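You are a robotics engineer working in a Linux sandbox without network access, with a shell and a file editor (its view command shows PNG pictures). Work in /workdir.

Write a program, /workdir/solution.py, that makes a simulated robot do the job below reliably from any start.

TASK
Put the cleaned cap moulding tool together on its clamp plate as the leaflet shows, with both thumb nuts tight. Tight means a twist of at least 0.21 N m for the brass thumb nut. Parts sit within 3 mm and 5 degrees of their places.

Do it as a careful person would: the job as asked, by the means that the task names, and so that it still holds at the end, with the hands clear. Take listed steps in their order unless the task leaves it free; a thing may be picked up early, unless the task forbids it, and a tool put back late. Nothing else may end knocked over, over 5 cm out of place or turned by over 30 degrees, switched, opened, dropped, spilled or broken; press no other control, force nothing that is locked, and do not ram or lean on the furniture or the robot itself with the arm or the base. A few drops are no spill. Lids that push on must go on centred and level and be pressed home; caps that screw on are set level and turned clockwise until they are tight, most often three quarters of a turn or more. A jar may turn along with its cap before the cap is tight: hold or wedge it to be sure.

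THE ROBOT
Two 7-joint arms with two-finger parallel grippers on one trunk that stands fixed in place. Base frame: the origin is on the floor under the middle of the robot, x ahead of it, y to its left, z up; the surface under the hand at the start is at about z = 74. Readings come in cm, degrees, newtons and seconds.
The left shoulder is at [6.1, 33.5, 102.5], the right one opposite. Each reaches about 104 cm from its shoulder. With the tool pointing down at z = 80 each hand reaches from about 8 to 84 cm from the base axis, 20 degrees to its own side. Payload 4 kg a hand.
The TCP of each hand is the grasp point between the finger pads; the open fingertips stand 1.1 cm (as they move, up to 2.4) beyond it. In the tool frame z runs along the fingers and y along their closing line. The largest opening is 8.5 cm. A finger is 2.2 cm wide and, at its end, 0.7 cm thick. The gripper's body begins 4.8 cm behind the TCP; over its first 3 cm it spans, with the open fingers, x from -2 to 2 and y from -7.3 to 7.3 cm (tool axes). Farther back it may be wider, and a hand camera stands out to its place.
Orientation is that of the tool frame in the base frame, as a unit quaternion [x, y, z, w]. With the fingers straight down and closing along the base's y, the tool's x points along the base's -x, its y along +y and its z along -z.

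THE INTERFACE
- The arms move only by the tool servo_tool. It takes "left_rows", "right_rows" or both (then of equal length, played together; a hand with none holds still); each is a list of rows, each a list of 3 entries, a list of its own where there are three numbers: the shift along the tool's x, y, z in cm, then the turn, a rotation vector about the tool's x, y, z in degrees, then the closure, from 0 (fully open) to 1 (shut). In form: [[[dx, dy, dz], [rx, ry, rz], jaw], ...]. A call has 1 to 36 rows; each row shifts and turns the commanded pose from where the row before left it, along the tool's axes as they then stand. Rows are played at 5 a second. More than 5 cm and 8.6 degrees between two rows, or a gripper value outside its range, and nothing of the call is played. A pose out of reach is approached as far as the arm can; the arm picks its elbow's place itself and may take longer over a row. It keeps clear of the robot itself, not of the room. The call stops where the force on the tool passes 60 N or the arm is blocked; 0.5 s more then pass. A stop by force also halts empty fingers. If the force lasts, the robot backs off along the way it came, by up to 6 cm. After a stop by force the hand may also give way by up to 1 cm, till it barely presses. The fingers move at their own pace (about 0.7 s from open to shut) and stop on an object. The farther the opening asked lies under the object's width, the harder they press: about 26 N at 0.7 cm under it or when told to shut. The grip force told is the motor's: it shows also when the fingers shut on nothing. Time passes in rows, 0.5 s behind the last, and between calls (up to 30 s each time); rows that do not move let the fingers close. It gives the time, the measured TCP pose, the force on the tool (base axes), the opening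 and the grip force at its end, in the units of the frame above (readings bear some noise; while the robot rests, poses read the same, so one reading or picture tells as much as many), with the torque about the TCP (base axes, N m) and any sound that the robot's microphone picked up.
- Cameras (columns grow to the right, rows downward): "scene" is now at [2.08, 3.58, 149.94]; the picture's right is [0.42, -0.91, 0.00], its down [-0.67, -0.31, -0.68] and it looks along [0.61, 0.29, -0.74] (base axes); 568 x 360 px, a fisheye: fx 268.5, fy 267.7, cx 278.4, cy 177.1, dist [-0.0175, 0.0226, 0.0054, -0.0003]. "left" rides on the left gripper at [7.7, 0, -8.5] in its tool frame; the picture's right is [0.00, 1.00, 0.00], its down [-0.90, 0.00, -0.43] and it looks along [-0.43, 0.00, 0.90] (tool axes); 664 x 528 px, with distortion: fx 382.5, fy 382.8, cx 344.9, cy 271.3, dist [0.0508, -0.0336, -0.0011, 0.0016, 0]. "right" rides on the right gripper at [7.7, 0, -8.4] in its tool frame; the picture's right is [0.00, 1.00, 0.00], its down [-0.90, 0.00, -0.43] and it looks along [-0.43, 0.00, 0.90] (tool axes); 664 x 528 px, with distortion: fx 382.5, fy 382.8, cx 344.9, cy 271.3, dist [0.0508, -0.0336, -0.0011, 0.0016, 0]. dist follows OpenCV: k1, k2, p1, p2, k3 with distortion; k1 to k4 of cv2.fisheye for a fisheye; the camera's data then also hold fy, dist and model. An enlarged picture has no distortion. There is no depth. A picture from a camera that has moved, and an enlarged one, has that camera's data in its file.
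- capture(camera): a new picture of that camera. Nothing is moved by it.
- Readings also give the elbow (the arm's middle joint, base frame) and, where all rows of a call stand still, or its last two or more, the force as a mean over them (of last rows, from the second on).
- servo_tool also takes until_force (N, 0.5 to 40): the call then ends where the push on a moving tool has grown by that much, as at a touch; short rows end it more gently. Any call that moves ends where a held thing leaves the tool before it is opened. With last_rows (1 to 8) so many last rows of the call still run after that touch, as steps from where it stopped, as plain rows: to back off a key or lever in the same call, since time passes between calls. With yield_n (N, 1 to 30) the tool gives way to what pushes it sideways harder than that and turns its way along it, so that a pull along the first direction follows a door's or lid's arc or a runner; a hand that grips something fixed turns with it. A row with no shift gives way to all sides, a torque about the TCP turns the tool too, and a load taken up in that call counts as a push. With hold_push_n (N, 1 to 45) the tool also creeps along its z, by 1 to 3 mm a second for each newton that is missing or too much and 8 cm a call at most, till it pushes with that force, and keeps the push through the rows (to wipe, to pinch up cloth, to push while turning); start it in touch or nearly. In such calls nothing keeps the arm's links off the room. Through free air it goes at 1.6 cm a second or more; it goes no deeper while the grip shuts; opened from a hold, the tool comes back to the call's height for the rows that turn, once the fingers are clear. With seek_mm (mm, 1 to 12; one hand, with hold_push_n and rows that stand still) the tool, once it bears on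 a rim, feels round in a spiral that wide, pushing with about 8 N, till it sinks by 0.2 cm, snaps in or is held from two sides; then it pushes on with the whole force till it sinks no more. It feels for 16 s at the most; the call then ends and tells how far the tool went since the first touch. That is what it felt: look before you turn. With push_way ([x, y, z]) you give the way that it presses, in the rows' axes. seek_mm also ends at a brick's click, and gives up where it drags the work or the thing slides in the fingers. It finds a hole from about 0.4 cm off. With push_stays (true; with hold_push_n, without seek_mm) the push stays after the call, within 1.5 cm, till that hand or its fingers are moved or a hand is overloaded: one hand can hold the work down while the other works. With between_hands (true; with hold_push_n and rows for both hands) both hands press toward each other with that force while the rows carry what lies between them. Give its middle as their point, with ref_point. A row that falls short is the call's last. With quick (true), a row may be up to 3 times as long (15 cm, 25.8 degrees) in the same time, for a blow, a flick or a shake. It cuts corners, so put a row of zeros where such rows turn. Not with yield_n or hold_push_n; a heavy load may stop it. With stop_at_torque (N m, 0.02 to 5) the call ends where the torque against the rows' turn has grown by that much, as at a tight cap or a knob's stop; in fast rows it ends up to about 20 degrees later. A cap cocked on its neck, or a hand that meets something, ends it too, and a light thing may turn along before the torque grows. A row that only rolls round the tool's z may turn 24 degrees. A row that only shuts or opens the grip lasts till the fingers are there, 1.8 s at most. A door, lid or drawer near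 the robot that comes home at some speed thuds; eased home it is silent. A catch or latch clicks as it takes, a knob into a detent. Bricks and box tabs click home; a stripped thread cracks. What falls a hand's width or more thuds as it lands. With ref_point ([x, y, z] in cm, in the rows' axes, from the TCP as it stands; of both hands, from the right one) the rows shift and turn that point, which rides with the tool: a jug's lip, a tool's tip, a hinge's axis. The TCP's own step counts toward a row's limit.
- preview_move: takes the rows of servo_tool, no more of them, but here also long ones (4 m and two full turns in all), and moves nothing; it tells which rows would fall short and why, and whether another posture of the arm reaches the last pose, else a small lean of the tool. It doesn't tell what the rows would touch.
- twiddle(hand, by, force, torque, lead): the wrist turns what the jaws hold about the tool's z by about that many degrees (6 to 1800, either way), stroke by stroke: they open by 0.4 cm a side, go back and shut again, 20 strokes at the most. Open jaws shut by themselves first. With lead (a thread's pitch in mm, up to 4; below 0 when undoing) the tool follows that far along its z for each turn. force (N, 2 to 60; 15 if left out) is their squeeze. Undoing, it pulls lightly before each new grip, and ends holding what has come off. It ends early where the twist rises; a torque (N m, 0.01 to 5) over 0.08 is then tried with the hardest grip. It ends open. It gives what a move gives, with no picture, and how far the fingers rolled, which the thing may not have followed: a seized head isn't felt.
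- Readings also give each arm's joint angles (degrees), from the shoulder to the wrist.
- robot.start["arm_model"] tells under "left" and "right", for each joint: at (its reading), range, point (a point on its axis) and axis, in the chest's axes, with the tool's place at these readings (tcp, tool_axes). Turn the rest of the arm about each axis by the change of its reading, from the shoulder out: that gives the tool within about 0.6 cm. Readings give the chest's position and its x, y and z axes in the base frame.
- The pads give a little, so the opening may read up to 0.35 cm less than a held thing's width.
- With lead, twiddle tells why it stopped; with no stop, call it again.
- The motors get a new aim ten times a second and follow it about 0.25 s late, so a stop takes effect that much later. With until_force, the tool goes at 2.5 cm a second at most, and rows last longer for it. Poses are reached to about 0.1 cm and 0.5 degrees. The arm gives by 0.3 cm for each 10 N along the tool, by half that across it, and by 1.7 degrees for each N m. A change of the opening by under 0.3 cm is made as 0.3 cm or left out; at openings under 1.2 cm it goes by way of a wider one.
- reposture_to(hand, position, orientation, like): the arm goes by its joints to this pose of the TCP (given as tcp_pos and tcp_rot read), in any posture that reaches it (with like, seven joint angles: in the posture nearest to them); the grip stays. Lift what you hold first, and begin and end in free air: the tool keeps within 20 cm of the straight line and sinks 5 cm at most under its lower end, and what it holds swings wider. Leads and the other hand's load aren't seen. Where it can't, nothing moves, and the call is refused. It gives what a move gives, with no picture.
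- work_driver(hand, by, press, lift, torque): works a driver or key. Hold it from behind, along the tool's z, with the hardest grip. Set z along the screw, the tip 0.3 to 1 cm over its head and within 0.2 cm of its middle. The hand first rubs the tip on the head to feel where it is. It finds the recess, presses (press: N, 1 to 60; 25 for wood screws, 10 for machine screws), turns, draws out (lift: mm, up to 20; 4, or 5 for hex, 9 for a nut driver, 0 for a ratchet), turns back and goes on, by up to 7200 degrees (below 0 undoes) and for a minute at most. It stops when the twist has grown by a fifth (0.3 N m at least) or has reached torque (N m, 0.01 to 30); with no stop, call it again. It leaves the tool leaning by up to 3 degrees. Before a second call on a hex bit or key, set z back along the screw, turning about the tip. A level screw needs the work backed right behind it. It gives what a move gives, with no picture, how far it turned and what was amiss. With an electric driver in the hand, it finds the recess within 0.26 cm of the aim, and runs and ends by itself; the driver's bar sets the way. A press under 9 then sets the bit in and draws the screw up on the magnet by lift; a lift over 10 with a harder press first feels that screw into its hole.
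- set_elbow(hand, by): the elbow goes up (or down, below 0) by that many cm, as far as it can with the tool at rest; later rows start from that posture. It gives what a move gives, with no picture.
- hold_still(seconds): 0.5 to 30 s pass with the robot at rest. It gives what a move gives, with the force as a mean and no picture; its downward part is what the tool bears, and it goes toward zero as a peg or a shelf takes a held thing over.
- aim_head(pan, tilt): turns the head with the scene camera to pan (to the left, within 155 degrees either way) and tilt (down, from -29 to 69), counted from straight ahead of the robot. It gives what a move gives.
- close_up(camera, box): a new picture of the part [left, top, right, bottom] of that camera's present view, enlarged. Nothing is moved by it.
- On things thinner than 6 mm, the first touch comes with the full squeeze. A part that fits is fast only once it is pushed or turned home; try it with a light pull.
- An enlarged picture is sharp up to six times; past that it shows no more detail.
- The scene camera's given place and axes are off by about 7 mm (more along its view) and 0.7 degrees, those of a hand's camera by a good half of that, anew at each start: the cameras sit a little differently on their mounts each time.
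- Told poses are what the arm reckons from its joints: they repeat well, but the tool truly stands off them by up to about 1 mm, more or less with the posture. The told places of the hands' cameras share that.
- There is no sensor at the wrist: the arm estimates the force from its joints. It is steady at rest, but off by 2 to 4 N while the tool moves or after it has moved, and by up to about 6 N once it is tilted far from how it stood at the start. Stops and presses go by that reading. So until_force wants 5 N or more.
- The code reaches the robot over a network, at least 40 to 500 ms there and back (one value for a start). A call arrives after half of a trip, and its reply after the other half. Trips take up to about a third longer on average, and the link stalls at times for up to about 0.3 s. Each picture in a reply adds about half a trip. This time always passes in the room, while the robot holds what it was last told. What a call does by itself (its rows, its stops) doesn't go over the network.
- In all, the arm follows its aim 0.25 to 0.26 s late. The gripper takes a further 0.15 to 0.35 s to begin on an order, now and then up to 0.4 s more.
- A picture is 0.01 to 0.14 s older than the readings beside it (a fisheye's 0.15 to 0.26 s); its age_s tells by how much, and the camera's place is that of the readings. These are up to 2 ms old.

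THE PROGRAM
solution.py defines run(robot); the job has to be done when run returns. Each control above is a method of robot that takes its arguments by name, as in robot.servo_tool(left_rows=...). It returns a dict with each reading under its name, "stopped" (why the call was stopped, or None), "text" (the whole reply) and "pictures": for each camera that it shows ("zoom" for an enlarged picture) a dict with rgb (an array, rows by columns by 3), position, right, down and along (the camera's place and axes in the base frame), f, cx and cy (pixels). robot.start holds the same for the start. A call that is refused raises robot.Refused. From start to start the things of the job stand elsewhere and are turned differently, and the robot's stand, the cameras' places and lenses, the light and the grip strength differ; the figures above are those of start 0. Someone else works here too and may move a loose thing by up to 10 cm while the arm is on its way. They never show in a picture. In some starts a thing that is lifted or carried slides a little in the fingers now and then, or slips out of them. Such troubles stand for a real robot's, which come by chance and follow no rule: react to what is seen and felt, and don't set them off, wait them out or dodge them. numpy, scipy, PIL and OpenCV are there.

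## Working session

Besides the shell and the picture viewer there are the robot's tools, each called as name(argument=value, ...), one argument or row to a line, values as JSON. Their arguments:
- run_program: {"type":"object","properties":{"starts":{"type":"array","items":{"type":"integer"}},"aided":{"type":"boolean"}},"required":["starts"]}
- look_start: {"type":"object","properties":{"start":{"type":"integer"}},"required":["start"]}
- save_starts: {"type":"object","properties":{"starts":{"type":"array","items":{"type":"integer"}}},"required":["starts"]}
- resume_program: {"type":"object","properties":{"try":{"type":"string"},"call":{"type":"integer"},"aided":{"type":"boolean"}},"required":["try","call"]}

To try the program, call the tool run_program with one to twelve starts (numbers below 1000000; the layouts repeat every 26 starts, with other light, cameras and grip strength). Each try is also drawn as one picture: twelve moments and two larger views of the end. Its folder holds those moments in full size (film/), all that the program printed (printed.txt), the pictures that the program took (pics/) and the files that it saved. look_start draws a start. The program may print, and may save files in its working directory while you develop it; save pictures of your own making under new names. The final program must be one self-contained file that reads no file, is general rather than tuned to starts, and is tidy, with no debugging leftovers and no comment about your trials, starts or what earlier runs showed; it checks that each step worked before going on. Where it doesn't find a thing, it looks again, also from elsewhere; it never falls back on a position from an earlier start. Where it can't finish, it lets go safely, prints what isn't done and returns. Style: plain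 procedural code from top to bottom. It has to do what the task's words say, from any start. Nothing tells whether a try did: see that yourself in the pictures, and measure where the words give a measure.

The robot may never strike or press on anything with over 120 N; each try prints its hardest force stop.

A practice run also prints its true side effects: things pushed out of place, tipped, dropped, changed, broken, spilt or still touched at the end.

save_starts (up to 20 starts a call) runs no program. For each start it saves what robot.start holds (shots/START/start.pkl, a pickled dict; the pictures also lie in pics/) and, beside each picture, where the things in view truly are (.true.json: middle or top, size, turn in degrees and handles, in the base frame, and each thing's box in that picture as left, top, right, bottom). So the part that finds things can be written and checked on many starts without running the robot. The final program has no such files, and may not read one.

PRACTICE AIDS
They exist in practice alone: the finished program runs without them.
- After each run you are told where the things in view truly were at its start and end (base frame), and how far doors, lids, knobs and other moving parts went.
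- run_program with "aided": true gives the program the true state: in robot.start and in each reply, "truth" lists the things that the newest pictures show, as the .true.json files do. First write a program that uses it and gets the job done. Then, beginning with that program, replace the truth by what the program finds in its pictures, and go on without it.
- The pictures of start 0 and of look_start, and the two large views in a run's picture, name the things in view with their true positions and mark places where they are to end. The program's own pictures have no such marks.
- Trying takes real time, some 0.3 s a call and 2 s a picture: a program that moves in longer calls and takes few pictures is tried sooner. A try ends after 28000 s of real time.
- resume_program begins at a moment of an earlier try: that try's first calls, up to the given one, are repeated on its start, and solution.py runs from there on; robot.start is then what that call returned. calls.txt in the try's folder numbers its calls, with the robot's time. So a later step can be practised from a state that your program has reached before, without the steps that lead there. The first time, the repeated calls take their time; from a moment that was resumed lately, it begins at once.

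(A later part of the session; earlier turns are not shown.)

```bash
cd /workdir; cat src/f_job.py
```

```text
# --------------------------------------------------------- looking for parts

PLATES = ("retainer plate", "cavity plate", "ejector plate", "core plate", "clamp plate")
SMALL = ("riser block", "locating ring", "cavity insert", "thumb nut", "stripper ring",
         "return spring", "core insert", "sprue bush", "pin holder", "bush holder", "ejector pin")
COUNTS = {name: len(seats) for name, seats, _, _ in STEPS} | {"pin holder": 2, "bush holder": 1}


def sweep(job, hand, places, height):
    """Views from above these places, with the camera looking almost straight down."""
    take_turn(job, hand)
    set_gap(job, hand, FULL_GAP)
    views = []
    for x, y in places:
        camera = hand_pose((x, y, job.table + height), (90 * hand.side, 15, 0))
        hover(job, hand, camera @ pose(-CAMERA))
        views.append(look(job, hand))
    return views


def sweep_bench(job, near=54, far=70, offset=0):
    """Views of the whole bench, each hand taking its own half."""
    views = []
    for hand in job.hands:
        across = [hand.side * (y + offset) for y in (44, 29, 14, -1)]
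        places = [(near, y) for y in across] + [(far, y) for y in across[::-1]]
        views += sweep(job, hand, places, 31)
    return views


def survey(job):
    """Calibrate the hand cameras and find the clamp plate, the parts and what stands around."""
    views = sweep_bench(job)
    for hand in job.hands:
        own = [view for view in views if view.hand is hand]
        hand.white = mat_tint(own)
        align_on_fingers(hand, own)
    job.mat, job.bench = find_mat(views, job.table), find_bench(views, job.table)
    plates = []
    for name in PLATES:
        plates += find(job, views, name, 1, plates)
    if not plates or plates[-1].name != "clamp plate":
        views += sweep_bench(job, 47, 63, 7)
        plates += find(job, views, "clamp plate", 1, plates)
    if not plates or plates[-1].name != "clamp plate":
        raise Trouble("the clamp plate was not found")
    calibrate(job.hands, views, plates)
    clamp = plates.pop()
    job.table = job.mat.at[2, 3] = clamp.at[2, 3] - job.mat.shape.height
    job.assembly = [clamp] + [thing(name, clamp.at @ pose(place)) for name, place in POSTS]
    job.loose, job.around = plates, find_leaflet(job, views) + find_cloth(job, views)
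    for name in SMALL:
        found = find(job, views, name, COUNTS[name], job.assembly + job.loose + job.around)
        (job.loose if SHAPES[name].grip else job.around).extend(found)


def places_around(job, point):
    """The hand on that point's side, and places from which its camera sees all round the point."""
    x, y = np.clip(point[0], 40, 68), np.clip(point[1], -52, 52)
    hand = max(job.hands, key=lambda hand: hand.side * y - 4 * hand.parked)
    return hand, [(x + dx, y + dy * hand.side) for dx, dy in ((-7, 9), (3, 9), (3, -3), (-7, -3))]


def search(job, name):
    """Look for a missing part: around where it was last seen, then over the whole bench."""
    sweeps = [lambda: sweep_bench(job, 50, 66, 7), lambda: sweep_bench(job, 36, 58, 14)]
    if name in job.last_seen:
        sweeps.insert(0, lambda: sweep(job, *places_around(job, job.last_seen[name]), 27))
    views = []
    for more in sweeps:
        views += more()
        found = find(job, views, name, 1, job.assembly + job.loose + job.around)
        if found and found[0].merit > SURE:
            break
    job.loose += found


# ---------------------------------------------------- measuring from close by


def merit_of(view, item, score):
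    return score * min(1, 0.3 + 1.4 * tint_share([shrunk(view, middle(item))], item))


def locate(job, hand, item):
    """Measure where a loose part lies and which way up; tells whether it is still there."""
    holders, others = holders_of(job, item), without(job.assembly + job.loose, item)
    view = look(job, hand, np.vstack([hull(item) + (0.7, 0.7, 0), hull(item) - (0.7, 0.7, 0)]))
    rough, shape, fits = shrunk(view, middle(item)), item.shape, []
    level = abs(item.at[2, 2]) > 0.998
    lean = 0.1 if level else 3
    slack = (0.2, 0.2, 0.02 + lean / 50, lean, lean, 2 if shape.size else 0.01)
    ways = [item.at]
    if level and shape.tiers and not shape.two_way and not holders:
        ways.append(item.at @ pose(UP * shape.height, (180, 0, 0)))
    for at in ways:
        group = [thing(item.name, at)] + holders
        shift, _ = best_shift([rough], group, grid((0.7, 0.7, 0), 0.06), blockers_in(view, others))
        change, score = refine([view], moved(group, pose(shift)), slack, others)
        fits.append((score, change @ shifted(at, shift)))
    score, item.at = max(fits, key=lambda fit: fit[0])
    return merit_of(view, item, score) > LIKELY


def measure_held(job, hand, view):
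    """Measure how the part sits in the fingers, which leave it free only in their own plane."""
    item, tried = hand.held, []
    rough, pads = shrunk(view, middle(item)), hand.tool @ pose(UP * (tip_depth(hand.gap) - 0.5))
    shifts = grid((0.8, 0, 1.1), 0.06) @ hand.tool[:3, :3].T
    for angle in np.arange(-7, 8) * min(4, 12 / item.shape.radius):
        turned = moved([item], pads @ pose(turn=(0, angle, 0)) @ inverse(pads))
        shift, score = best_shift([rough], turned, shifts, blockers_in(view, []))
        tried.append((score, thing(item.name, shifted(turned[0].at, shift))))
    slid = max(tried, key=lambda both: both[0])[1]
    fits = []
    for guess, loose, handicap in ((item, 1, 0), (slid, 4, 0.1)):
        slack = (0.06 * loose, 0.04, 0.03 * loose, 0.15, 0.5 * loose, 0.2)
        change, score = refine([view], [guess], slack, job.assembly, reach=0.15, frame=hand.tool)
        fits.append((score - handicap, change @ guess.at))
    score, item.at = max(fits, key=lambda fit: fit[0])
    hand.hold = inverse(hand.tool) @ item.at
    if score < 0.2:
        raise Trouble(f"the {item.name} is not seen where it should sit in the fingers")


def measure_assembly(job, view, others, turn):
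    """Measure where the assembly stands, as this hand sees it; tells whether it was seen there."""
    change, score = refine([view], job.assembly, (0.15, 0.15, 0.03, 0.005, 0.005, turn), others,
                           reach=0.15)
    if score > LIKELY:
        job.assembly = moved(job.assembly, change)
    return score > LIKELY


def refind_assembly(job, hand):
    """Look from higher up for the assembly, which has been moved."""
    hover(job, hand, shifted(hand.aim, UP * 8))
    view, clamp, tried = look(job, hand), job.assembly[0].at, []
    blockers = blockers_in(view, [hand.held] if hand.held else [])
    for angle in np.arange(-30, 31, 1.5):
        turned = moved(job.assembly, clamp @ spin(angle) @ inverse(clamp))
        shift, score = best_shift([view], turned, grid((11, 11, 0), 0.15), blockers)
        tried.append((score, moved(turned, pose(shift))))
    score, assembly = max(tried, key=lambda both: both[0])
    change, score = refine([view], assembly, (0.3, 0.3, 0.03, 0.005, 0.005, 1), blockers, 0.3)
    if score < LIKELY:
        raise Trouble("the assembly is not seen where it stood")
    job.assembly = moved(assembly, change)


def view_of_seat(job, hand, item, seat):
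    """A view of a part together with what is around its seat."""
    around = carry(job.assembly[0].at @ seat, grid((2.6, 2.6, 0), 2.5))
    return look(job, hand, np.vstack([hull(item) + UP * 0.5, hull(item) - UP * 0.5, around]))


def height_over_seat(job, hand, name, seat, highest=0.0):
    """How high such a part is seen over that seat, up to the highest, or None if none is seen."""
    item = thing(name, job.assembly[0].at @ seat)
    view = view_of_seat(job, hand, item, seat)
    change, _ = refine([view], job.assembly, (0.1, 0.1, 0.03, 0.005, 0.005, 0.1), [item], 0.15)
    item.at, assembly, fits = change @ item.at, moved(job.assembly, change), []
    for height in np.arange(0, highest + 0.01, 0.15):
        raised = thing(name, shifted(item.at, UP * height))
        change, score = refine([view], [raised], (0.02, 0.02, 0.04, 0.2, 0.2, 0.2), assembly, 0.12)
        raised.at = change @ raised.at
        fits.append((merit_of(view, raised, score), raised.at[2, 3] - item.at[2, 3]))
    merit, height = max(fits)
    return height if merit > 0.4 else None


def check_seat(job, name, seat, highest):
    """Look at a seat from above, if need be from two sides; gives height_over_seat."""
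    point = middle(thing(name, job.assembly[0].at @ seat))
    hand = places_around(job, point)[0]
    take_turn(job, hand)
    set_gap(job, hand, FULL_GAP)
    for yaw in (90, 135):
        hover(job, hand, hand_pose(point, (yaw * hand.side, 15, 0)) @ pose(-8 * UP))
        height = height_over_seat(job, hand, name, seat, highest)
        if height is not None:
            return height
    return None


# ------------------------------------------------------------ moving the parts

NUT_PITCH, NUT_TRAVEL, NUT_TORQUE = 1.25, 0.76, 0.4  # mm; cm from the thread's start; N m
HOME = 0.3  # a part that bears this near to its seat's height is in it


def give_up_place(job, item, reason):
    """Forget where a part lies, so that it is looked for again."""
    job.loose, job.last_seen[item.name] = without(job.loose, item), middle(item)
    raise Trouble(reason)


def pick(job, item, move):
    """Take a part up. Its place is measured again from just above it."""
    hand, grip, planned = move.hand, move.grip, item.at
    take_turn(job, hand)
    set_gap(job, hand, grip.width + SPARE)
    hover(job, hand, item.at @ move.source @ grip.at @ pose(-5 * UP))
    if not locate(job, hand, item):
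        give_up_place(job, item, f"the {item.name} is no longer where it was")
    if lean_of(inverse(planned) @ item.at) > 12:
        raise Trouble(f"the {item.name} lies otherwise than it seemed from afar")
    goal = item.at @ move.source @ grip.at
    hover(job, hand, goal)
    if glide(job, hand, goal, 0.4, until_force=8):
        give_up_place(job, item, f"the fingers met something beside the {item.name}")
    set_gap(job, hand, 0)
    if abs(hand.gap - grip.width + 0.05) > 0.22:
        set_gap(job, hand, grip.width + SPARE)
        give_up_place(job, item, f"the fingers missed the {item.name}")
    job.loose = without(job.loose, item)
    if item.shape.half[0] > 5 and item.at[2, 3] > job.table + 1.6:
        job.around.append(thing("spacers", item.at @ pose(-UP * SPACER),
                                solid("black", (*2 * item.shape.half, SPACER))))
    hand.held, hand.hold, hand.width = item, inverse(hand.tool) @ item.at @ move.source, grip.width
    # The pads have turned the part square to themselves and drawn it to the middle.
    hand.hold[:3, :3], hand.hold[1, 3] = grip.at[:3, :3].T, 0
    item.at = hand.tool @ hand.hold


def release(job, hand):
    """Open the fingers a little, and rise to where the camera sees the part."""
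    job.last_seen[hand.held.name], hand.held = middle(hand.held), None
    set_gap(job, hand, hand.width + SPARE)
    hover(job, hand, hand.aim @ pose(-5 * UP))


def set_down(job, hand, goal):
    """Put the held part on the bench. One that does not stand on its foot may roll away."""
    item = hand.held
    hover(job, hand, goal @ inverse(hand.hold))
    glide(job, hand, shifted(goal @ inverse(hand.hold), -0.1 * UP), 0.15, until_force=5)
    release(job, hand)
    if lean_of(goal) < 25:
        item.at = pose(middle(item)) @ spin(np.degrees(np.arctan2(goal[1, 0], goal[0, 0])))
        item.at = resting(item, hull(thing(item.name, goal))[:, 2].min())
        job.loose.append(item)


def let_go(job):
    """Set down what a hand still holds: on a free spot, or else on what is below it."""
    for hand in job.hands:
        if hand.held:
            goal = plan_rest(job, hand)
            if goal is None:
                glide(job, hand, shifted(hand.aim, -20 * UP), 0.3, until_force=6)
                release(job, hand)
            else:
                set_down(job, hand, goal)


def over_seat(job, hand, seat, height):
    """The tool's pose that has the held part so high over its seat."""
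    return shifted(job.assembly[0].at @ seat @ inverse(hand.hold), UP * height)


def line_up(job, hand, seat, clear):
    """Measure the held part and its seat in one picture, and bring the part over the seat.

    A plate waits beside the assembly for the picture, so as not to hide it.
    """
    item = hand.held
    for _ in range(3):
        aside = job.assembly[0].at[:3, 1] * (9 if item.shape.half[0] > 5 else 0)
        hover(job, hand, shifted(over_seat(job, hand, seat, clear + 1.5), -aside * np.sign(aside[0])))
        view, hold = view_of_seat(job, hand, item, seat), hand.hold
        measure_held(job, hand, view)
        if not measure_assembly(job, view, [item], 0.4 if item.shape.size else 0.1):
            refind_assembly(job, hand)
        elif lean_of(inverse(hold) @ hand.hold) < 3:
            break
    goal = over_seat(job, hand, seat, 0)
    fingers = carry(goal, hand_points(hand.width + SPARE))
    if distances(job.assembly, fingers, 1).min() < -0.15 or strain(hand, goal) > 1.05:
        raise Trouble(f"the {item.name} has slid too far in the fingers")
    hover(job, hand, over_seat(job, hand, seat, clear + 1.5))


def lower(job, hand, seat, clear):
    """Lower the held part till it bears, feeling for its guides; tells whether it is home."""
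    glide(job, hand, over_seat(job, hand, seat, clear + 0.5), 0.5)
    goal = over_seat(job, hand, seat, -0.25)
    for seeks_left in (2, 1, 0):
        glide(job, hand, goal, 0.2, until_force=8)
        if hand.tool[2, 3] - over_seat(job, hand, seat, 0)[2, 3] > HOME:
            measure_held(job, hand, view_of_seat(job, hand, hand.held, seat))
        height = hand.tool[2, 3]
        if height - over_seat(job, hand, seat, 0)[2, 3] < HOME:
            return True
        if seeks_left:
            play(job, hand, [hand.aim] * 3, hold_push_n=10, seek_mm=3,
                 push_way=(-hand.tool[2, :3]).tolist())
        if hand.tool[2, 3] > height - 0.15:
            break
        hand.aim = hand.tool
        goal = shifted(hand.aim, UP * (over_seat(job, hand, seat, -0.25)[2, 3] - hand.aim[2, 3]))
    return False


def insert(job, hand, seat, entry):
    """Bring the held part into its seat, which is a pose on the clamp plate."""
    for _ in range(3):
        line_up(job, hand, seat, entry - seat[2, 3])
        if lower(job, hand, seat, entry - seat[2, 3]):
            return
    raise Trouble(f"the {hand.held.name} did not go home")


def screw_down(job, hand, seat):
    """Turn the nut that sits on its thread till it is down on the plate and takes the torque."""
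    job.last_seen["thumb nut"], hand.held = middle(hand.held), None
    last = np.r_[carry(job.assembly[0].at, seat[:3, 3])[:2], over_seat(job, hand, seat, 0.1)[2, 3]]
    for _ in range(8):
        stopped = read(job, job.robot.twiddle(hand=hand.name, by=1800, force=20, lead=NUT_PITCH,
                                              torque=NUT_TORQUE))
        hand.aim, hand.jaw = hand.tool, 1 - hand.gap / FULL_GAP
        if stopped:
            hover(job, hand, hand.aim @ pose(-5 * UP))
            height = height_over_seat(job, hand, "thumb nut", seat, 1.8)
            if height is None:
                raise Trouble("the thumb nut is not seen on its stud")
            if height < 0.15 and "torque" in stopped:
                return
        glide(job, hand, shifted(hand.aim, last - hand.aim[:3, 3]), 0.4, until_force=8)
    raise Trouble("the thumb nut did not come tight")


def choose(job, name, seat):
    """The loose parts of that name: first one on the seat, then the one most to the seat's side."""
    frame = inverse(job.assembly[0].at)
    return sorted((item for item in job.loose if item.name == name),
                  key=lambda item: (off_seat(job, seat, middle(item)) > 2,
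                                    -seat[0, 3] * carry(frame, middle(item))[0]))


def off_seat(job, seat, point):
    """How far that point is from the seat's axis."""
    return np.linalg.norm((carry(job.assembly[0].at, seat[:3, 3]) - point)[:2])


def recover(job, name, seat):
    """Look for a missing part, in its seat if it was last seen there; tells whether it is home."""
    if name in job.last_seen and off_seat(job, seat, job.last_seen[name]) < 4:
        nut = name == "thumb nut"
        height = check_seat(job, name, seat, (NUT_TRAVEL + 0.2) * nut)
        if height is not None:
            if nut:
                job.loose.append(thing(name, shifted(job.assembly[0].at @ seat, UP * height)))
            return not nut
    search(job, name)
    return False


def deliver(job, item, move, seat, entry):
    """Pick a part up and fit it; tells whether it is then seen in its seat."""
    hand, start = move.hand, inverse(move.frame) @ move.goal
    pick(job, item, move)
    if item.name != "thumb nut":
        insert(job, hand, start, entry)
        release(job, hand)
        return height_over_seat(job, hand, item.name, seat) is not None
    if off_seat(job, seat, middle(item)) > 0.5:
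        insert(job, hand, start, entry)
    screw_down(job, hand, shifted(start, -UP * NUT_TRAVEL))
    return True


def advance(job, name, seat, entry):
    """Take a part of that name to its seat, or else to a handier place; tells if it is home."""
    missing = sum(item.name == name for item in job.loose + job.assembly) < COUNTS[name]
    if missing and recover(job, name, seat):
        return True
    parts, nut = choose(job, name, seat), name == "thumb nut"
    if not parts:
        raise Trouble(f"no {name} was found")
    start = job.assembly[0].at @ shifted(seat, UP * NUT_TRAVEL * nut)
    for item in parts:
        move = plan(job, item, [(start @ turn, 0) for turn in spins(item)], entry - seat[2, 3] + 2, 9, nut)
        if move:
            return deliver(job, item, move, seat, entry)
        move = plan_relay(job, item)
        if move:
            pick(job, item, move)
            set_down(job, move.hand, move.goal)
            return False
    give_up_place(job, parts[0], f"no grip was found for the {name}")


def fit_part(job, name, seat, entry):
    """Bring one part of that name into its seat, trying again after mishaps."""
    for _ in range(10):
        try:
            let_go(job)
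            if advance(job, name, seat, entry):
                job.assembly.append(thing(name, job.assembly[0].at @ seat))
                return
        except (Trouble, job.robot.Refused) as trouble:
            print(f"Trying again: {trouble}.")
    raise Trouble(f"the {name} could not be fitted")


# ------------------------------------------------------------------- the job


def begin(robot):
    """The record of the job: the two hands and what is known of the bench."""
    job = Record(robot=robot, hands=[], table=74.0, mat=None, bench=None, assembly=[], loose=[],
                 around=[], last_seen={})
    for name, side in (("right", -1), ("left", 1)):
        job.hands.append(Record(
            name=name, side=side, shoulder=robot.start["chest position"] + SHOULDER * (1, side, 1),
            lens=robot.start["pictures"][name], mount=np.eye(4), white=None, jaw=0.0, held=None,
            parked=False))
    read(job, robot.start)
    for hand in job.hands:
        hand.aim, hand.eye = hand.tool, inverse(hand.tool) @ told_pose(hand.lens)
    return job


def stand_clear(job):
    """Let go of everything and take both hands away from the work."""
    for _ in range(3):
        try:
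            let_go(job)
            for hand in job.hands:
                if not hand.parked:
                    park(job, hand)
            return
        except (Trouble, job.robot.Refused) as trouble:
            print(f"While standing clear: {trouble}.")


def run(robot):
    job = begin(robot)
    to_do = [(name, pose((x, 0, level)), entry) for name, seats, level, entry in STEPS for x in seats]
    try:
        survey(job)
        while to_do:
            fit_part(job, *to_do[0])
            to_do.pop(0)
        print("The tool is assembled and both thumb nuts are tight.")
    except (Trouble, robot.Refused) as trouble:
        print(f"Stopped: {trouble}. Not fitted: {', '.join(name for name, _, _ in to_do)}.")
    stand_clear(job)
```

```bash
cd /workdir; cat dev/tail.py dev/build.py dev/cu.py dev/ed.py dev/fits.py dev/lg.sh dev/tp.py; ls runs
```

```text
# ================= dev tail (never in the final file) =================
import pickle as _pk, time as _tm, traceback as _tb
_D = Record(n=0, log=open("log.txt", "w", buffering=1), k=0, t=0, views=[], job=None, tag='')
np.set_printoptions(suppress=True, precision=2, linewidth=170)
import builtins
def _log(*a): builtins.print('%4d %6.1f' % (_D.n, _D.t), *a, file=_D.log)
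class _Proxy:
    def __init__(s, r): s.r = r; s.start = r.start; s.Refused = r.Refused
    def __getattr__(s, name):
        def f(**k):
            _D.n += 1
            r = getattr(s.r, name)(**k); _D.t = r.get('time', _D.t); _D.reply = r
            if r['stopped'] or name in ('twiddle',) or 'seek_mm' in k or 'hold_push_n' in k:
                h = 'left' if 'left_rows' in k or k.get('hand') == 'left' else 'right'
                _log('   ', name, {a: b for a, b in k.items() if 'rows' not in a and a != 'push_way'}, 'STOP', (r['stopped'] or '')[:90].replace('the force on the tool changed by as much as was asked; the comm','touch'), '| F', r[h + '_ft_force'], 'M', r[h + '_moment'], 'z', r[h + '_tcp_pos'], 'gap', r[h + '_finger_gap'],
                     '|', ' / '.join(l for l in r['text'].split('\n') if not l.startswith(('left_', 'right_', 'chest', 'head', 'time', 'left joints', 'right joints', 'stopped in')))[:300])
            return r
        return f
def _draw(v, items, blockers, tag):
    im = np.ascontiguousarray(v.rgb.copy())
    for it in items:
        P, _ = seen_edges(v, [it], [b for b in list(items) + list(blockers) if b is not it] + finger_things(v.tool, v.gap))
        for u in project(v, P) if len(P) else []: cv2.circle(im, tuple(np.round(u * 16).astype(int).tolist()), 12, (255, 0, 255), -1, cv2.LINE_AA, 4)
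    cv2.putText(im, tag, (4, 16), 0, .55, (255, 0, 0), 2)
    cv2.imwrite('fit_%03d_%s.jpg' % (_D.n, tag.split()[0]), im[..., ::-1], [1, 88])
def _slim(v): return dict(hand=v.hand.name, mount=v.hand.mount, white=v.hand.white, tool=v.tool, gap=v.gap, told=v.told, f=v.f, centre=v.centre, png=cv2.imencode('.webp', v.rgb, [cv2.IMWRITE_WEBP_QUALITY, 95])[1])
_refine = refine
def refine(views, items, slack, blockers=(), reach=0.1, frame=None):
    import sys
    who = sys._getframe(1).f_code.co_name
    change, score = _refine(views, items, slack, blockers, reach, frame)
    if who != 'match':
        c = middle(items[0]); d = carry(change, c) - c; r = turn_of(change); F = views[0].tool[:3, :3]
        _log('  fit %-16s %-14s q%.2f d(tool)' % (who, items[0].name, score), d @ F, 'r', r @ F, 'px/cm %d' % scale_at(views[0], c))
        _pk.dump(dict(view=_slim(views[0]), items=[(i.name, i.at) for i in items], blockers=[(i.name, i.at) for i in blockers if i.name in SHAPES], slack=slack, change=change, who=who, frame=frame), open('fit_%03d_%s.pkl' % (_D.n, who), 'wb'))
        if DRAW: _draw(views[0], moved(items, change), blockers, '%s %s %.2f' % (who, items[0].name, score))
    return change, score
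def _wrap(name, before=None, after=None):
    g = globals()[name]
    def f(*a, **k):
        if before: before(*a, **k)
        r = g(*a, **k)
        if after: after(r, *a, **k)
        return r
    globals()[name] = f
def _co(hand, T): return np.round(coordinates(hand, T), 1)
_wrap('pick', lambda job, item, m: _log('PICK', item.name, middle(item), 'lean %.0f' % lean_of(item.at), m.hand.name, 'cost %.1f' % m.cost, _co(m.hand, item.at @ m.source @ m.grip.at)[3:5], '->', _co(m.hand, m.goal @ m.grip.at)),
      lambda r, job, item, m: _log('  gap', m.hand.gap, 'w', m.grip.width, 'hold err', (m.hand.hold @ m.grip.at)[:3, 3], 'elbow', m.hand.elbow, 'J', _D.reply.get(m.hand.name + '_joint angles')))
_wrap('release', lambda job, hand: _log('  release', hand.held.name, 'in frame', carry(inverse(job.assembly[0].at), hand.held.at[:3, 3]), 'F', hand.force, 'gap', hand.gap))
_wrap('survey', None, lambda r, job: _log('survey', ' '.join('%s(%.0f,%.0f%s)%.2f' % (''.join(w[:2] for w in i.name.split()), *middle(i)[:2], ' L%d' % lean_of(i.at) if lean_of(i.at) > 3 else '', i.merit) for i in job.loose), 'clamp', job.assembly[0].at[:3, 3], turn_of(job.assembly[0].at)))
def _res(r, job, hand, goal, step, **k):
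    if RES and not r and step < 1: _log('   res', (hand.tool[:3, 3] - goal[:3, 3]), turn_of(hand.tool @ inverse(goal)), 'F', hand.force)
_wrap('glide', None, _res)
_print = builtins.print
def print(*a, **k):
    if 'file' not in k: _log('PRINT', *a)
    _print(*a, **k)
_wrap('search', lambda job, name: _log('SEARCH', name, job.last_seen.get(name)), lambda r, job, name: _log('  found', [(middle(i), round(lean_of(i.at)), round(i.merit, 2)) for i in job.loose if i.name == name]))
_wrap('height_over_seat', None, lambda r, *a: _log('  SEAT', a[2], r))
_wrap('set_down', lambda job, hand, g: _log('SETDOWN', hand.held.name, g[:3, 3], 'lean %.0f' % lean_of(g)))
_wrap('measure_held', lambda job, hand, v: setattr(_D, 'hold', hand.hold), lambda r, job, hand, v: _log('  hold moved', hand.hold[:3, 3] - _D.hold[:3, 3], turn_of(hand.hold @ inverse(_D.hold))))
def _save(job, name, seat, *a):
    _D.k += 1; _log('== part', _D.k, name, seat[0, 3], 'cpu %.0f' % _tm.process_time())
    robot, job.robot = job.robot, None
    _pk.dump((job, _D.n), open('job_%02d.pkl' % _D.k, 'wb')); job.robot = robot
_wrap('fit_part', _save)
_run, _begin, _survey, _fit = run, begin, survey, fit_part
def begin(robot):
    if not RESUME: return _begin(robot)
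    import glob
    job, _D.n = _pk.load(open(glob.glob('/workdir/runs/%s/job_%02d.pkl' % RESUME)[0], 'rb')); job.robot = robot
    if 'left_tcp_pos' in robot.start: read(job, robot.start)
    for h in job.hands: h.aim = getattr(h, 'aim', h.tool)
    if not isinstance(job.last_seen, dict): job.last_seen = {}
    for i in job.loose + job.assembly: i.shape = SHAPES[i.name]
    return job
def survey(job):
    if not RESUME: _survey(job)
def fit_part(job, name, seat, *a):
    if (RESUME and _D.k + 1 < RESUME[1]) or _D.k >= LAST: _D.k += 1; return True
    return _fit(job, name, seat, *a)
def run(robot):
    try: _run(_Proxy(robot))
    except BaseException as e:
        _log(_tb.format_exc()); print('ERR', repr(e))
    _log('end cpu %.0f' % _tm.process_time())
"""build.py [final] [resume=RUN:PART] [last=N] [nodraw] [extra=file]"""
import sys,glob,pickle
s=''.join(open(f).read() for f in sorted(glob.glob('/workdir/src/[a-z]_*.py')))
o=dict((a.split('=')+[True])[:2] for a in sys.argv[1:])
if 'final' not in o:
    R=None
    if 'resume' in o:
        r,k=o['resume'].split(':');R=(r+'*',int(k));f=glob.glob('/workdir/runs/%s/job_%02d.pkl'%R)[0]
        print('resume try',f.split('/')[3],'call',pickle.load(open(f,'rb'))[1])
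    s+='\nRESUME=%r;LAST=%s;DRAW=%s;RES=%s\n'%(R,o.get('last',99),'nodraw' not in o,'res' in o)
    if 'extra' in o: s+=open(o['extra']).read()
    s+=open('/workdir/dev/tail.py').read()
compile(s,'s','exec');open('/workdir/solution.py','w').write(s)
"""close-up harness: load fit pkl -> view, items"""
import sys,glob,pickle,time
sys.path.insert(0,'/workdir/dev')
exec(compile(''.join(open(f).read() for f in sorted(glob.glob('/workdir/src/[a-z]_*.py'))),'sol','exec'))
from mont import mont
np.set_printoptions(suppress=True,precision=2,linewidth=170)
def unslim(v):
    h=Record(name=v['hand'],mount=v['mount'],white=v['white'])
    return with_edges(Record(hand=h,tool=v['tool'],gap=v['gap'],told=v['told']),cv2.imdecode(v['png'],1),v['f'],v['centre'])
def load(run,n,who='*'):
    d=pickle.load(open(glob.glob('/workdir/runs/%s*/fit_%03d_%s.pkl'%(run,n,who))[0],'rb'))
    return unslim(d['view']),moved([thing(*a) for a in d['items']],d['change']),[thing(*a) for a in d['blockers']],d
def draw(v,items,blockers=(),s=1,gain=1):
    im=cv2.resize(np.uint8(np.clip(v.rgb*float(gain),0,255)),None,fx=s,fy=s,interpolation=cv2.INTER_CUBIC)
    for it in items:
        P,_=seen_edges(v,[it],[b for b in list(items)+list(blockers) if b is not it]+finger_things(v.tool,v.gap))
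        for u in (project(v,P) if len(P) else []): cv2.circle(im,tuple(np.round(((u+.5)*s-.5)*16).astype(int).tolist()),14,(255,0,255),-1,cv2.LINE_AA,4)
    return im
def scan(views,items,rs,zs):
    """agreement of circles (r,z) in the part frame"""
    S=np.zeros((len(zs),len(rs)))
    for v,it in zip(views,items):
        for i,z in enumerate(zs):
            for j,r in enumerate(rs):
                P,T=ring(0,0,z,r,.05);S[i,j]+=edge_scores(v,carry(it.at,P),T@it.at[:3,:3].T,np.zeros((1,3)))[0]/len(P)/len(views)
    return S
"""tiny edit helper: from ed import *; edit('src/x.py'); rep(a,b); between(a,b,new); done()"""
class F: path=None; s=''
def edit(p):
    if F.path: open(F.path,'w').write(F.s)
    F.path=p and '/workdir/'+p
    if p: F.s=open(F.path).read()
def rep(a,b):
    assert a in F.s,a
    F.s=F.s.replace(a,b)
def span(a,b,new):
    i=F.s.index(a);j=F.s.index(b,i+1) if b else len(F.s);F.s=F.s[:i]+new+F.s[j:]
def done(): edit(None)
"""fits.py RUN from to [cols] [size] [pattern] -> /tmp/a.png"""
import sys,glob,os
sys.path.insert(0,'/workdir/dev')
from mont import *
r=glob.glob('/workdir/runs/%s*'%sys.argv[1])[0];a,b=int(sys.argv[2]),int(sys.argv[3])
F=[f for f in sorted(glob.glob(r+'/fit_*%s*.jpg'%(sys.argv[6] if len(sys.argv)>6 else ''))) if a<=int(os.path.basename(f)[4:].split('_')[0])<=b]
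mont([Image.open(f) for f in F],'/tmp/a.png',int(sys.argv[4]) if len(sys.argv)>4 else 4,int(sys.argv[5]) if len(sys.argv)>5 else 480);print(len(F))
#!/bin/bash
# lg.sh RUN [grep pattern]
cat /workdir/runs/$1*/log.txt | grep -v "^  File\|^    [a-z~^]" | sed 's/  */ /g; s/the force on the tool changed by as much as was asked; the[ a-z]*/TOUCH/; s/stopped in //; s/measure_//; s/d(tool) //' | grep -E "${2:-.}" | cut -c1-${3:-260}
"""offline planner test: plans every step on surveyed layouts"""
import sys,os,time,pickle,glob
sys.path.insert(0,'/workdir/dev')
src=''.join(open(f).read() for f in sorted(glob.glob('/workdir/src/[a-z]_*.py')))
exec(compile(src,'sol','exec'))
from data import *
np.set_printoptions(suppress=True,precision=1,linewidth=170)
def tcp(r,h): return pose(r[h+'_tcp_pos'],Rotation.from_quat(r[h+'_tcp_rot']).as_rotvec(degrees=True))
def surveyed(s):
    f=f'/tmp/job{s}.pkl'
    if os.path.exists(f): return pickle.load(open(f,'rb'))
    global sweep_bench
    job=begin(Record(start=pickle.load(open(f'/workdir/shots/{s}/start.pkl','rb'))));L,D=survey_log(s)
    H={h.name:h for h in job.hands}
    sweep_bench=lambda job,*a:[make_view(l['pic'],H[l['hand']],tcp(l['last'],l['hand']),l['last'][l['hand']+'_finger_gap']) for l in L]
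    SURVEY(job);job.robot=None;pickle.dump(job,open(f,'wb'));return job
survey_log=survey;g={};exec(compile(src,'sol','exec'),globals());SURVEY=survey
def desc(m,item):
    a=coordinates(m.hand,item.at@m.source@m.grip.at);b=coordinates(m.hand,m.goal@m.grip.at)
    return '%s c%.1f(g%.1f) y%d t%d>y%d t%d'%(m.hand.name[0],m.cost,m.grip.cost,a[3],round(a[4]),b[3],round(b[4]))
if __name__=='__main__':
  for s in eval(sys.argv[1]):
    job=surveyed(s);print('start',s);T=time.time()
    for name,seats,level,entry in STEPS:
        for x in seats:
            seat=pose((x,0,level));o='';t=time.time();cost=0
            for k in range(4):
                item=choose(job,name,seat)
                goals=[(job.assembly[0].at@seat@turn,0) for turn in spins(item)]
                m=plan(job,item,goals,entry-level+2,9,name=='thumb nut')
                if m: o+=' '+desc(m,item);cost+=m.cost;break
                m=plan_relay(job,item);cost+=10
                if not m: o+=' NO PLAN';break
                o+=' RELAY '+desc(m,item)+' to %s lean %d;'%(m.goal[:3,3],lean_of(m.goal))
                item.at=m.goal if lean_of(m.goal)>45 else resting(thing(name,pose(m.goal[:3,3])@spin(coordinates(m.hand,m.goal@DOWN)[3])),hull(thing(name,m.goal))[:,2].min())
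            if cost>float(sys.argv[2]): print('  %-15s %.1fs %s'%(name,time.time()-t,middle(item)),o)
            job.loose=[i for i in job.loose if i is not item];item.at=job.assembly[0].at@seat;job.assembly.append(item)
    print('  total %.0fs'%(time.time()-T))
002_start1
003_start0
004_start0
005_start0
006_start0
006_start1
006_start12
006_start4
006_start5
006_start6
007_start0
008_start1
008_start12
008_start15
008_start2
008_start3
008_start4
008_start5
008_start6
009_start0
010_start0
011_start0
012_start0
013_start2
013_start4
014_start1
014_start2
014_start3
014_start4
```

```bash
cd /workdir; bash dev/lg.sh 014_start3 "==|PRINT|STOP|SEAT|twiddle|SEARCH|found" 200 | head -120
```

```text
 36 45.3 == part 1 riser block -9.0 cpu 25
 51 103.2 SEAT riser block 0.007399632424608171
 51 103.2 == part 2 riser block 9.0 cpu 26
 63 133.8 servo_tool {'until_force': 8} STOP row 15 (left hand): TOUCH| F [0.2, 0.2, 0.1] M [0.02, 0.14, 0.31] z [64.24, 11.95, 81.11] gap 5.6 | 
 66 136.9 SEAT riser block -0.044596856057339096
 66 136.9 == part 3 ejector plate 0.0 cpu 28
 77 160.8 servo_tool {'until_force': 8} STOP row 23 (left hand): TOUCH| F [-0.4, 0.7, -3.5] M [0.14, 0.09, 0.17] z [64.26, 2.93, 79.03] gap 4.99 | 
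 80 163.9 SEAT ejector plate 0.11468019057691947
 80 163.9 == part 4 ejector pin -3.6 cpu 30
 95 192.9 SEAT ejector pin -0.014699238666963765
 95 192.9 == part 5 ejector pin 3.6 cpu 31
 106 212.2 servo_tool {'until_force': 8} STOP row 7 (right hand): TOUCH| F [0.3, 0.1, 1.8] M [-0.23, 0.22, 0.12] z [64.15, 6.46, 84.41] gap 0.81 | 
 108 230.1 servo_tool {'hold_push_n': 10, 'seek_mm': 3} STOP | F [1.6, -0.6, 9.8] M [-0.29, 0.29, 0.06] z [64.04, 6.31, 83.74] gap 0.81 | the right tool went since the first touch: [-0.13, -0.13, -0.6
 112 234.4 SEAT ejector pin 0.02244230970191552
 112 234.4 == part 6 retainer plate 0.0 cpu 33
 124 262.9 servo_tool {'until_force': 8} STOP row 34 (left hand): TOUCH| F [0.5, -0.6, 0.8] M [0.26, 0.35, 0.15] z [64.24, 3.03, 79.89] gap 4.99 | 
 127 266.0 SEAT retainer plate 0.07264328765720052
 127 266.0 == part 7 return spring -6.0 cpu 35
 143 296.4 servo_tool {'until_force': 8} STOP row 9 (right hand): TOUCH| F [-0.3, 0.5, 2.9] M [0.0, 0.02, 0.15] z [64.22, -2.18, 83.52] gap 1.45 | 
 145 305.1 servo_tool {'hold_push_n': 10, 'seek_mm': 3} STOP row 3 (right hand): it sank and bears again, or is held from two sides; the com | F [1.1, 0.7, 0.8] M [-0.12, 0.16, 0.0] z [64.15, -2.58, 8
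 146 306.7 servo_tool {'until_force': 8} STOP row 5 (right hand): TOUCH| F [0.8, 0.6, 1.2] M [-0.14, 0.15, 0.03] z [64.15, -2.58, 82.61] gap 1.48 | 
 148 315.6 servo_tool {'hold_push_n': 10, 'seek_mm': 3} STOP row 3 (right hand): it sank and bears again, or is held from two sides; the com | F [0.7, 0.9, 2.6] M [-0.14, 0.17, 0.05] z [64.1, -2.8, 81
 152 319.9 SEAT return spring 0.005780881856523479
 152 319.9 == part 8 return spring 6.0 cpu 39
 164 347.3 servo_tool {'until_force': 8} STOP row 8 (left hand): TOUCH| F [-0.7, 1.4, 0.8] M [0.04, 0.01, 0.24] z [64.3, 9.33, 83.64] gap 1.48 | 
 166 350.7 servo_tool {'hold_push_n': 10, 'seek_mm': 3} STOP row 3 (left hand): it sank and bears again, or is held from two sides; the comm | F [-0.7, 0.8, 1.9] M [0.02, -0.06, 0.19] z [64.29, 9.32, 
 170 356.0 SEAT return spring 0.03179912407313168
 170 356.0 == part 9 core plate 0.0 cpu 42
 181 380.9 servo_tool {'until_force': 8} STOP row 31 (left hand): TOUCH| F [-0.6, 0.0, -2.3] M [-0.07, 0.11, 0.09] z [64.23, 2.98, 82.82] gap 5.6 | 
 184 384.0 SEAT core plate 0.046559936709059
 184 384.0 == part 10 core insert -3.6 cpu 44
 199 412.5 SEAT core insert -0.030870959532819597
 199 412.5 == part 11 core insert 3.6 cpu 47
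 214 440.9 SEAT core insert -0.03438462049143709
 214 440.9 == part 12 stripper ring -3.6 cpu 49
 229 467.8 SEAT stripper ring 0.034065301360840294
 229 467.8 == part 13 stripper ring 3.6 cpu 51
 254 518.0 SEAT stripper ring -0.05645818583587925
 254 518.0 == part 14 cavity plate 0.0 cpu 54
 268 546.1 SEAT cavity plate 0.03959052584731637
 268 546.1 == part 15 sprue bush 0.0 cpu 57
 282 569.8 SEAT sprue bush -0.011505707421108013
 282 569.8 == part 16 cavity insert -3.6 cpu 58
 294 593.6 servo_tool {'until_force': 8} STOP row 10 (right hand): TOUCH| F [1.0, 0.8, -0.2] M [-0.22, 0.24, -0.02] z [64.18, -0.66, 87.23] gap 3.36 | 
 297 596.8 SEAT cavity insert -0.04760591966854122
 297 596.8 == part 17 cavity insert 3.6 cpu 60
 308 615.6 servo_tool {'until_force': 8} STOP row 9 (right hand): TOUCH| F [0.1, -0.5, 0.8] M [-0.2, 0.1, 0.1] z [64.02, 6.41, 87.91] gap 3.39 | 
 310 619.4 servo_tool {'hold_push_n': 10, 'seek_mm': 3} STOP row 3 (right hand): it sank and bears again, or is held from two sides; the com | F [-0.7, 1.4, 0.7] M [-0.27, 0.13, 0.02] z [63.97, 6.39, 
 314 623.3 SEAT cavity insert -0.026964432476290767
 314 623.3 == part 18 locating ring 0.0 cpu 62
 328 646.7 SEAT locating ring 0.011106646554139843
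 328 646.7 == part 19 thumb nut -9.0 cpu 63
 331 653.1 PRINT Trying again: the thumb nut is no longer where it was.
 331 653.1 SEARCH thumb nut [ 45.85 -33.57 75.27]
 340 664.3 found [(array([ 53.37, -21.76, 75.82]), 0, 0.92), (array([ 45.8 , -33.68, 75.17]), 49, 0.78)]
 348 689.1 PRINT Trying again: the fingers missed the thumb nut.
 348 689.1 SEARCH thumb nut [ 45.69 -33.84 75.27]
 358 705.2 found [(array([ 53.37, -21.76, 75.82]), 0, 0.92), (array([ 45.78, -33.69, 75.12]), 48, 0.79)]
 366 728.2 PRINT Trying again: the fingers missed the thumb nut.
 366 728.2 SEARCH thumb nut [ 45.69 -33.82 75.22]
 376 744.8 found [(array([ 53.37, -21.76, 75.82]), 0, 0.92), (array([ 45.72, -33.6 , 75.15]), 48, 0.79)]
 395 791.3 PRINT Trying again: the fingers missed the thumb nut.
 395 791.3 SEARCH thumb nut [ 53.36 -21.85 75.83]
 404 801.8 found [(array([ 52.33, -11.05, 75.8 ]), 0, 0.79), (array([ 53.46, -21.82, 75.85]), 0, 0.94)]
 416 885.0 twiddle {'hand': 'right', 'by': 1800, 'force': 20, 'lead': 1.25, 'torque': 0.4} STOP | F [-0.1, -0.2, 0.7] M [-0.06, -0.08, 0.04] z [64.15, -5.88, 87.53] gap 4.15 | fingers rolled: 940.0 / 
 418 945.6 twiddle {'hand': 'right', 'by': 1800, 'force': 20, 'lead': 1.25, 'torque': 0.4} STOP | F [-0.4, 0.4, 1.3] M [-0.22, -0.05, 0.1] z [64.15, -5.96, 86.97] gap 4.15 | fingers rolled: 740.0 / st
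 420 1000.3 twiddle {'hand': 'right', 'by': 1800, 'force': 20, 'lead': 1.25, 'torque': 0.4} STOP the twist at the wrist rose to the torque asked for | F [0.9, -0.5, 0.7] M [-0.03, 0.11, 0.23] z [64.16
 422 1002.2 SEAT thumb nut 0.3186327137403566
 424 1033.7 twiddle {'hand': 'right', 'by': 1800, 'force': 20, 'lead': 1.25, 'torque': 0.4} STOP the twist at the wrist rose to the torque asked for | F [0.3, 0.4, 0.2] M [-0.14, -0.02, 0.02] z [64.11
 426 1035.5 SEAT thumb nut None
 426 1035.5 PRINT Trying again: the thumb nut is not seen on its stud.
 429 1042.0 SEAT thumb nut 0.0815023145785716
 436 1083.8 twiddle {'hand': 'right', 'by': 1800, 'force': 20, 'lead': 1.25, 'torque': 0.4} STOP the twist at the wrist rose to the torque asked for | F [1.4, 0.4, -0.2] M [-0.13, 0.23, 0.05] z [64.08
 438 1085.6 SEAT thumb nut 0.29923484884324125
 440 1151.5 twiddle {'hand': 'right', 'by': 1800, 'force': 20, 'lead': 1.25, 'torque': 0.4} STOP | F [0.3, -1.9, -0.4] M [0.16, 0.07, 0.11] z [64.18, -5.91, 87.34] gap 4.21 | fingers rolled: 690.0 / s
 442 1213.8 twiddle {'hand': 'right', 'by': 1800, 'force': 20, 'lead': 1.25, 'torque': 0.4} STOP the twist at the wrist rose to the torque asked for | F [0.4, -0.4, 0.0] M [0.0, 0.09, -0.09] z [64.16,
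 444 1215.6 SEAT thumb nut 0.18034580853701243
 446 1263.5 twiddle {'hand': 'right', 'by': 1800, 'force': 20, 'lead': 1.25, 'torque': 0.4} STOP the twist at the wrist rose to the torque asked for | F [-0.8, -1.0, -0.2] M [0.23, 0.01, 0.08] z [64.1
 448 1265.4 SEAT thumb nut 0.054482257893738506
 448 1265.4 == part 20 thumb nut 9.0 cpu 103
 456 1282.8 PRINT Trying again: the fingers missed the thumb nut.
 456 1282.8 SEARCH thumb nut [ 52.31 -11. 75.81]
 466 1298.1 found [(array([ 52.27, -11.01, 75.84]), 0, 0.94)]
 474 1312.8 PRINT Trying again: the fingers missed the thumb nut.
 474 1312.8 SEARCH thumb nut [ 52.25 -10.97 75.85]
 484 1327.6 found [(array([ 52.25, -11.01, 75.85]), 0, 0.94)]
 492 1342.9 PRINT Trying again: the fingers missed the thumb nut.
 492 1342.9 SEARCH thumb nut [ 52.24 -10.98 75.86]
 502 1357.5 found [(array([ 52.33, -11. , 75.82]), 0, 0.95)]
 510 1372.7 PRINT Trying again: the fingers missed the thumb nut.
 510 1372.7 SEARCH thumb nut [ 52.32 -10.97 75.84]
 520 1387.4 found [(array([ 52.3 , -10.99, 75.84]), 0, 0.95)]
 528 1402.2 PRINT Trying again: the fingers missed the thumb nut.
 528 1402.2 SEARCH thumb nut [ 52.3 -10.99 75.85]
 538 1416.9 found [(array([ 52.27, -10.96, 75.82]), 0, 0.94)]
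 546 1432.1 PRINT Trying again: the fingers missed the thumb nut.
 546 1432.1 SEARCH thumb nut [ 52.24 -10.92 75.83]
 556 1446.8 found [(array([ 52.23, -10.95, 75.83]), 0, 0.94)]
 568 1470.0 servo_tool {'until_force': 8} STOP row 7 (left hand): TOUCH| F [-3.2, 1.3, 1.2] M [-0.15, 0.16, -0.03] z [64.32, 11.98, 88.75] gap 2.73 | 
 570 1473.6 servo_tool {'hold_push_n': 10, 'seek_mm': 3} STOP row 3 (left hand): it sank and bears again, or is held from two sides; the comm | F [-2.2, -0.6, 0.9] M [0.09, -0.29, 0.13] z [64.27, 12.0
 572 1536.5 twiddle {'hand': 'left', 'by': 1800, 'force': 20, 'lead': 1.25, 'torque': 0.4} STOP | F [-1.2, 0.9, -0.2] M [-0.13, -0.1, 0.08] z [64.28, 11.94, 87.67] gap 4.15 | fingers rolled: 830.0 / s
 574 1597.1 twiddle {'hand': 'left', 'by': 1800, 'force': 20, 'lead': 1.25, 'torque': 0.4} STOP | F [-1.7, 0.3, 0.6] M [-0.19, -0.22, 0.09] z [64.34, 11.9, 86.83] gap 4.12 | fingers rolled: 720.0 / st
 576 1664.0 twiddle {'hand': 'left', 'by': 1800, 'force': 20, 'lead': 1.25, 'torque': 0.4} STOP the twist at the wrist rose to the torque asked for | F [-0.8, 1.1, -1.0] M [0.01, -0.11, 0.02] z [64.27
 578 1665.8 SEAT thumb nut 0.09236678916767005
 578 1665.8 PRINT The tool is assembled and both thumb nuts are tight.
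```

View /workdir/start0/pics/000_scene.png

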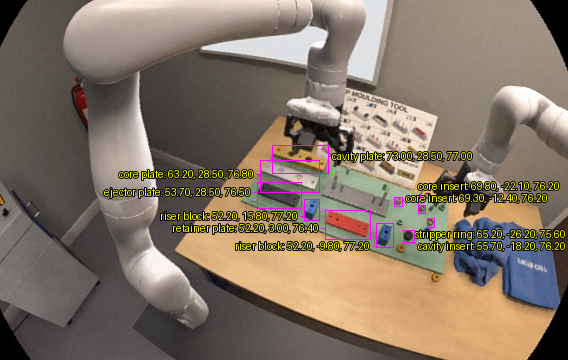

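```bash
cd /workdir; bash dev/lg.sh 014_start3 "twiddle" 600 | cut -d'|' -f1,3- | sed "s/{'hand.*0.4}//" ; grep -n twiddle runs/014_start3/calls.txt | head -3; cat runs/014_start3/printed.txt | tail -20 | cut -c1-300; ls runs/014_start3 | grep -v "^fit_\|^job_"
```

```text
 416 885.0 twiddle  STOP | fingers rolled: 940.0 / strokes: 6
 418 945.6 twiddle  STOP | fingers rolled: 740.0 / strokes: 5
 420 1000.3 twiddle  STOP the twist at the wrist rose to the torque asked for | fingers rolled: 515.0 / strokes: 5 / stopped: the twist at the wrist rose to the torque asked for
 424 1033.7 twiddle  STOP the twist at the wrist rose to the torque asked for | fingers rolled: 105.0 / strokes: 3 / stopped: the twist at the wrist rose to the torque asked for
 436 1083.8 twiddle  STOP the twist at the wrist rose to the torque asked for | fingers rolled: 292.0 / strokes: 4 / stopped: the twist at the wrist rose to the torque asked for
 440 1151.5 twiddle  STOP | fingers rolled: 690.0 / strokes: 5
 442 1213.8 twiddle  STOP the twist at the wrist rose to the torque asked for | fingers rolled: 482.0 / strokes: 5 / stopped: the twist at the wrist rose to the torque asked for
 446 1263.5 twiddle  STOP the twist at the wrist rose to the torque asked for | fingers rolled: 285.0 / strokes: 4 / stopped: the twist at the wrist rose to the torque asked for
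 572 1536.5 twiddle  STOP | fingers rolled: 830.0 / strokes: 6
 574 1597.1 twiddle  STOP | fingers rolled: 720.0 / strokes: 5
 576 1664.0 twiddle  STOP the twist at the wrist rose to the torque asked for | fingers rolled: 644.0 / strokes: 6 / stopped: the twist at the wrist rose to the torque asked for
416:416 885.0 s twiddle
418:418 945.6 s twiddle
420:420 1000.3 s twiddle
Trying again: the thumb nut is no longer where it was.
Trying again: the fingers missed the thumb nut.
Trying again: the fingers missed the thumb nut.
Trying again: the fingers missed the thumb nut.
Trying again: the thumb nut is not seen on its stud.
Trying again: the fingers missed the thumb nut.
Trying again: the fingers missed the thumb nut.
Trying again: the fingers missed the thumb nut.
Trying again: the fingers missed the thumb nut.
Trying again: the fingers missed the thumb nut.
Trying again: the fingers missed the thumb nut.
The tool is assembled and both thumb nuts are tight.
calls.txt
film
film.png
log.txt
pics
printed.txt
solution.py
```

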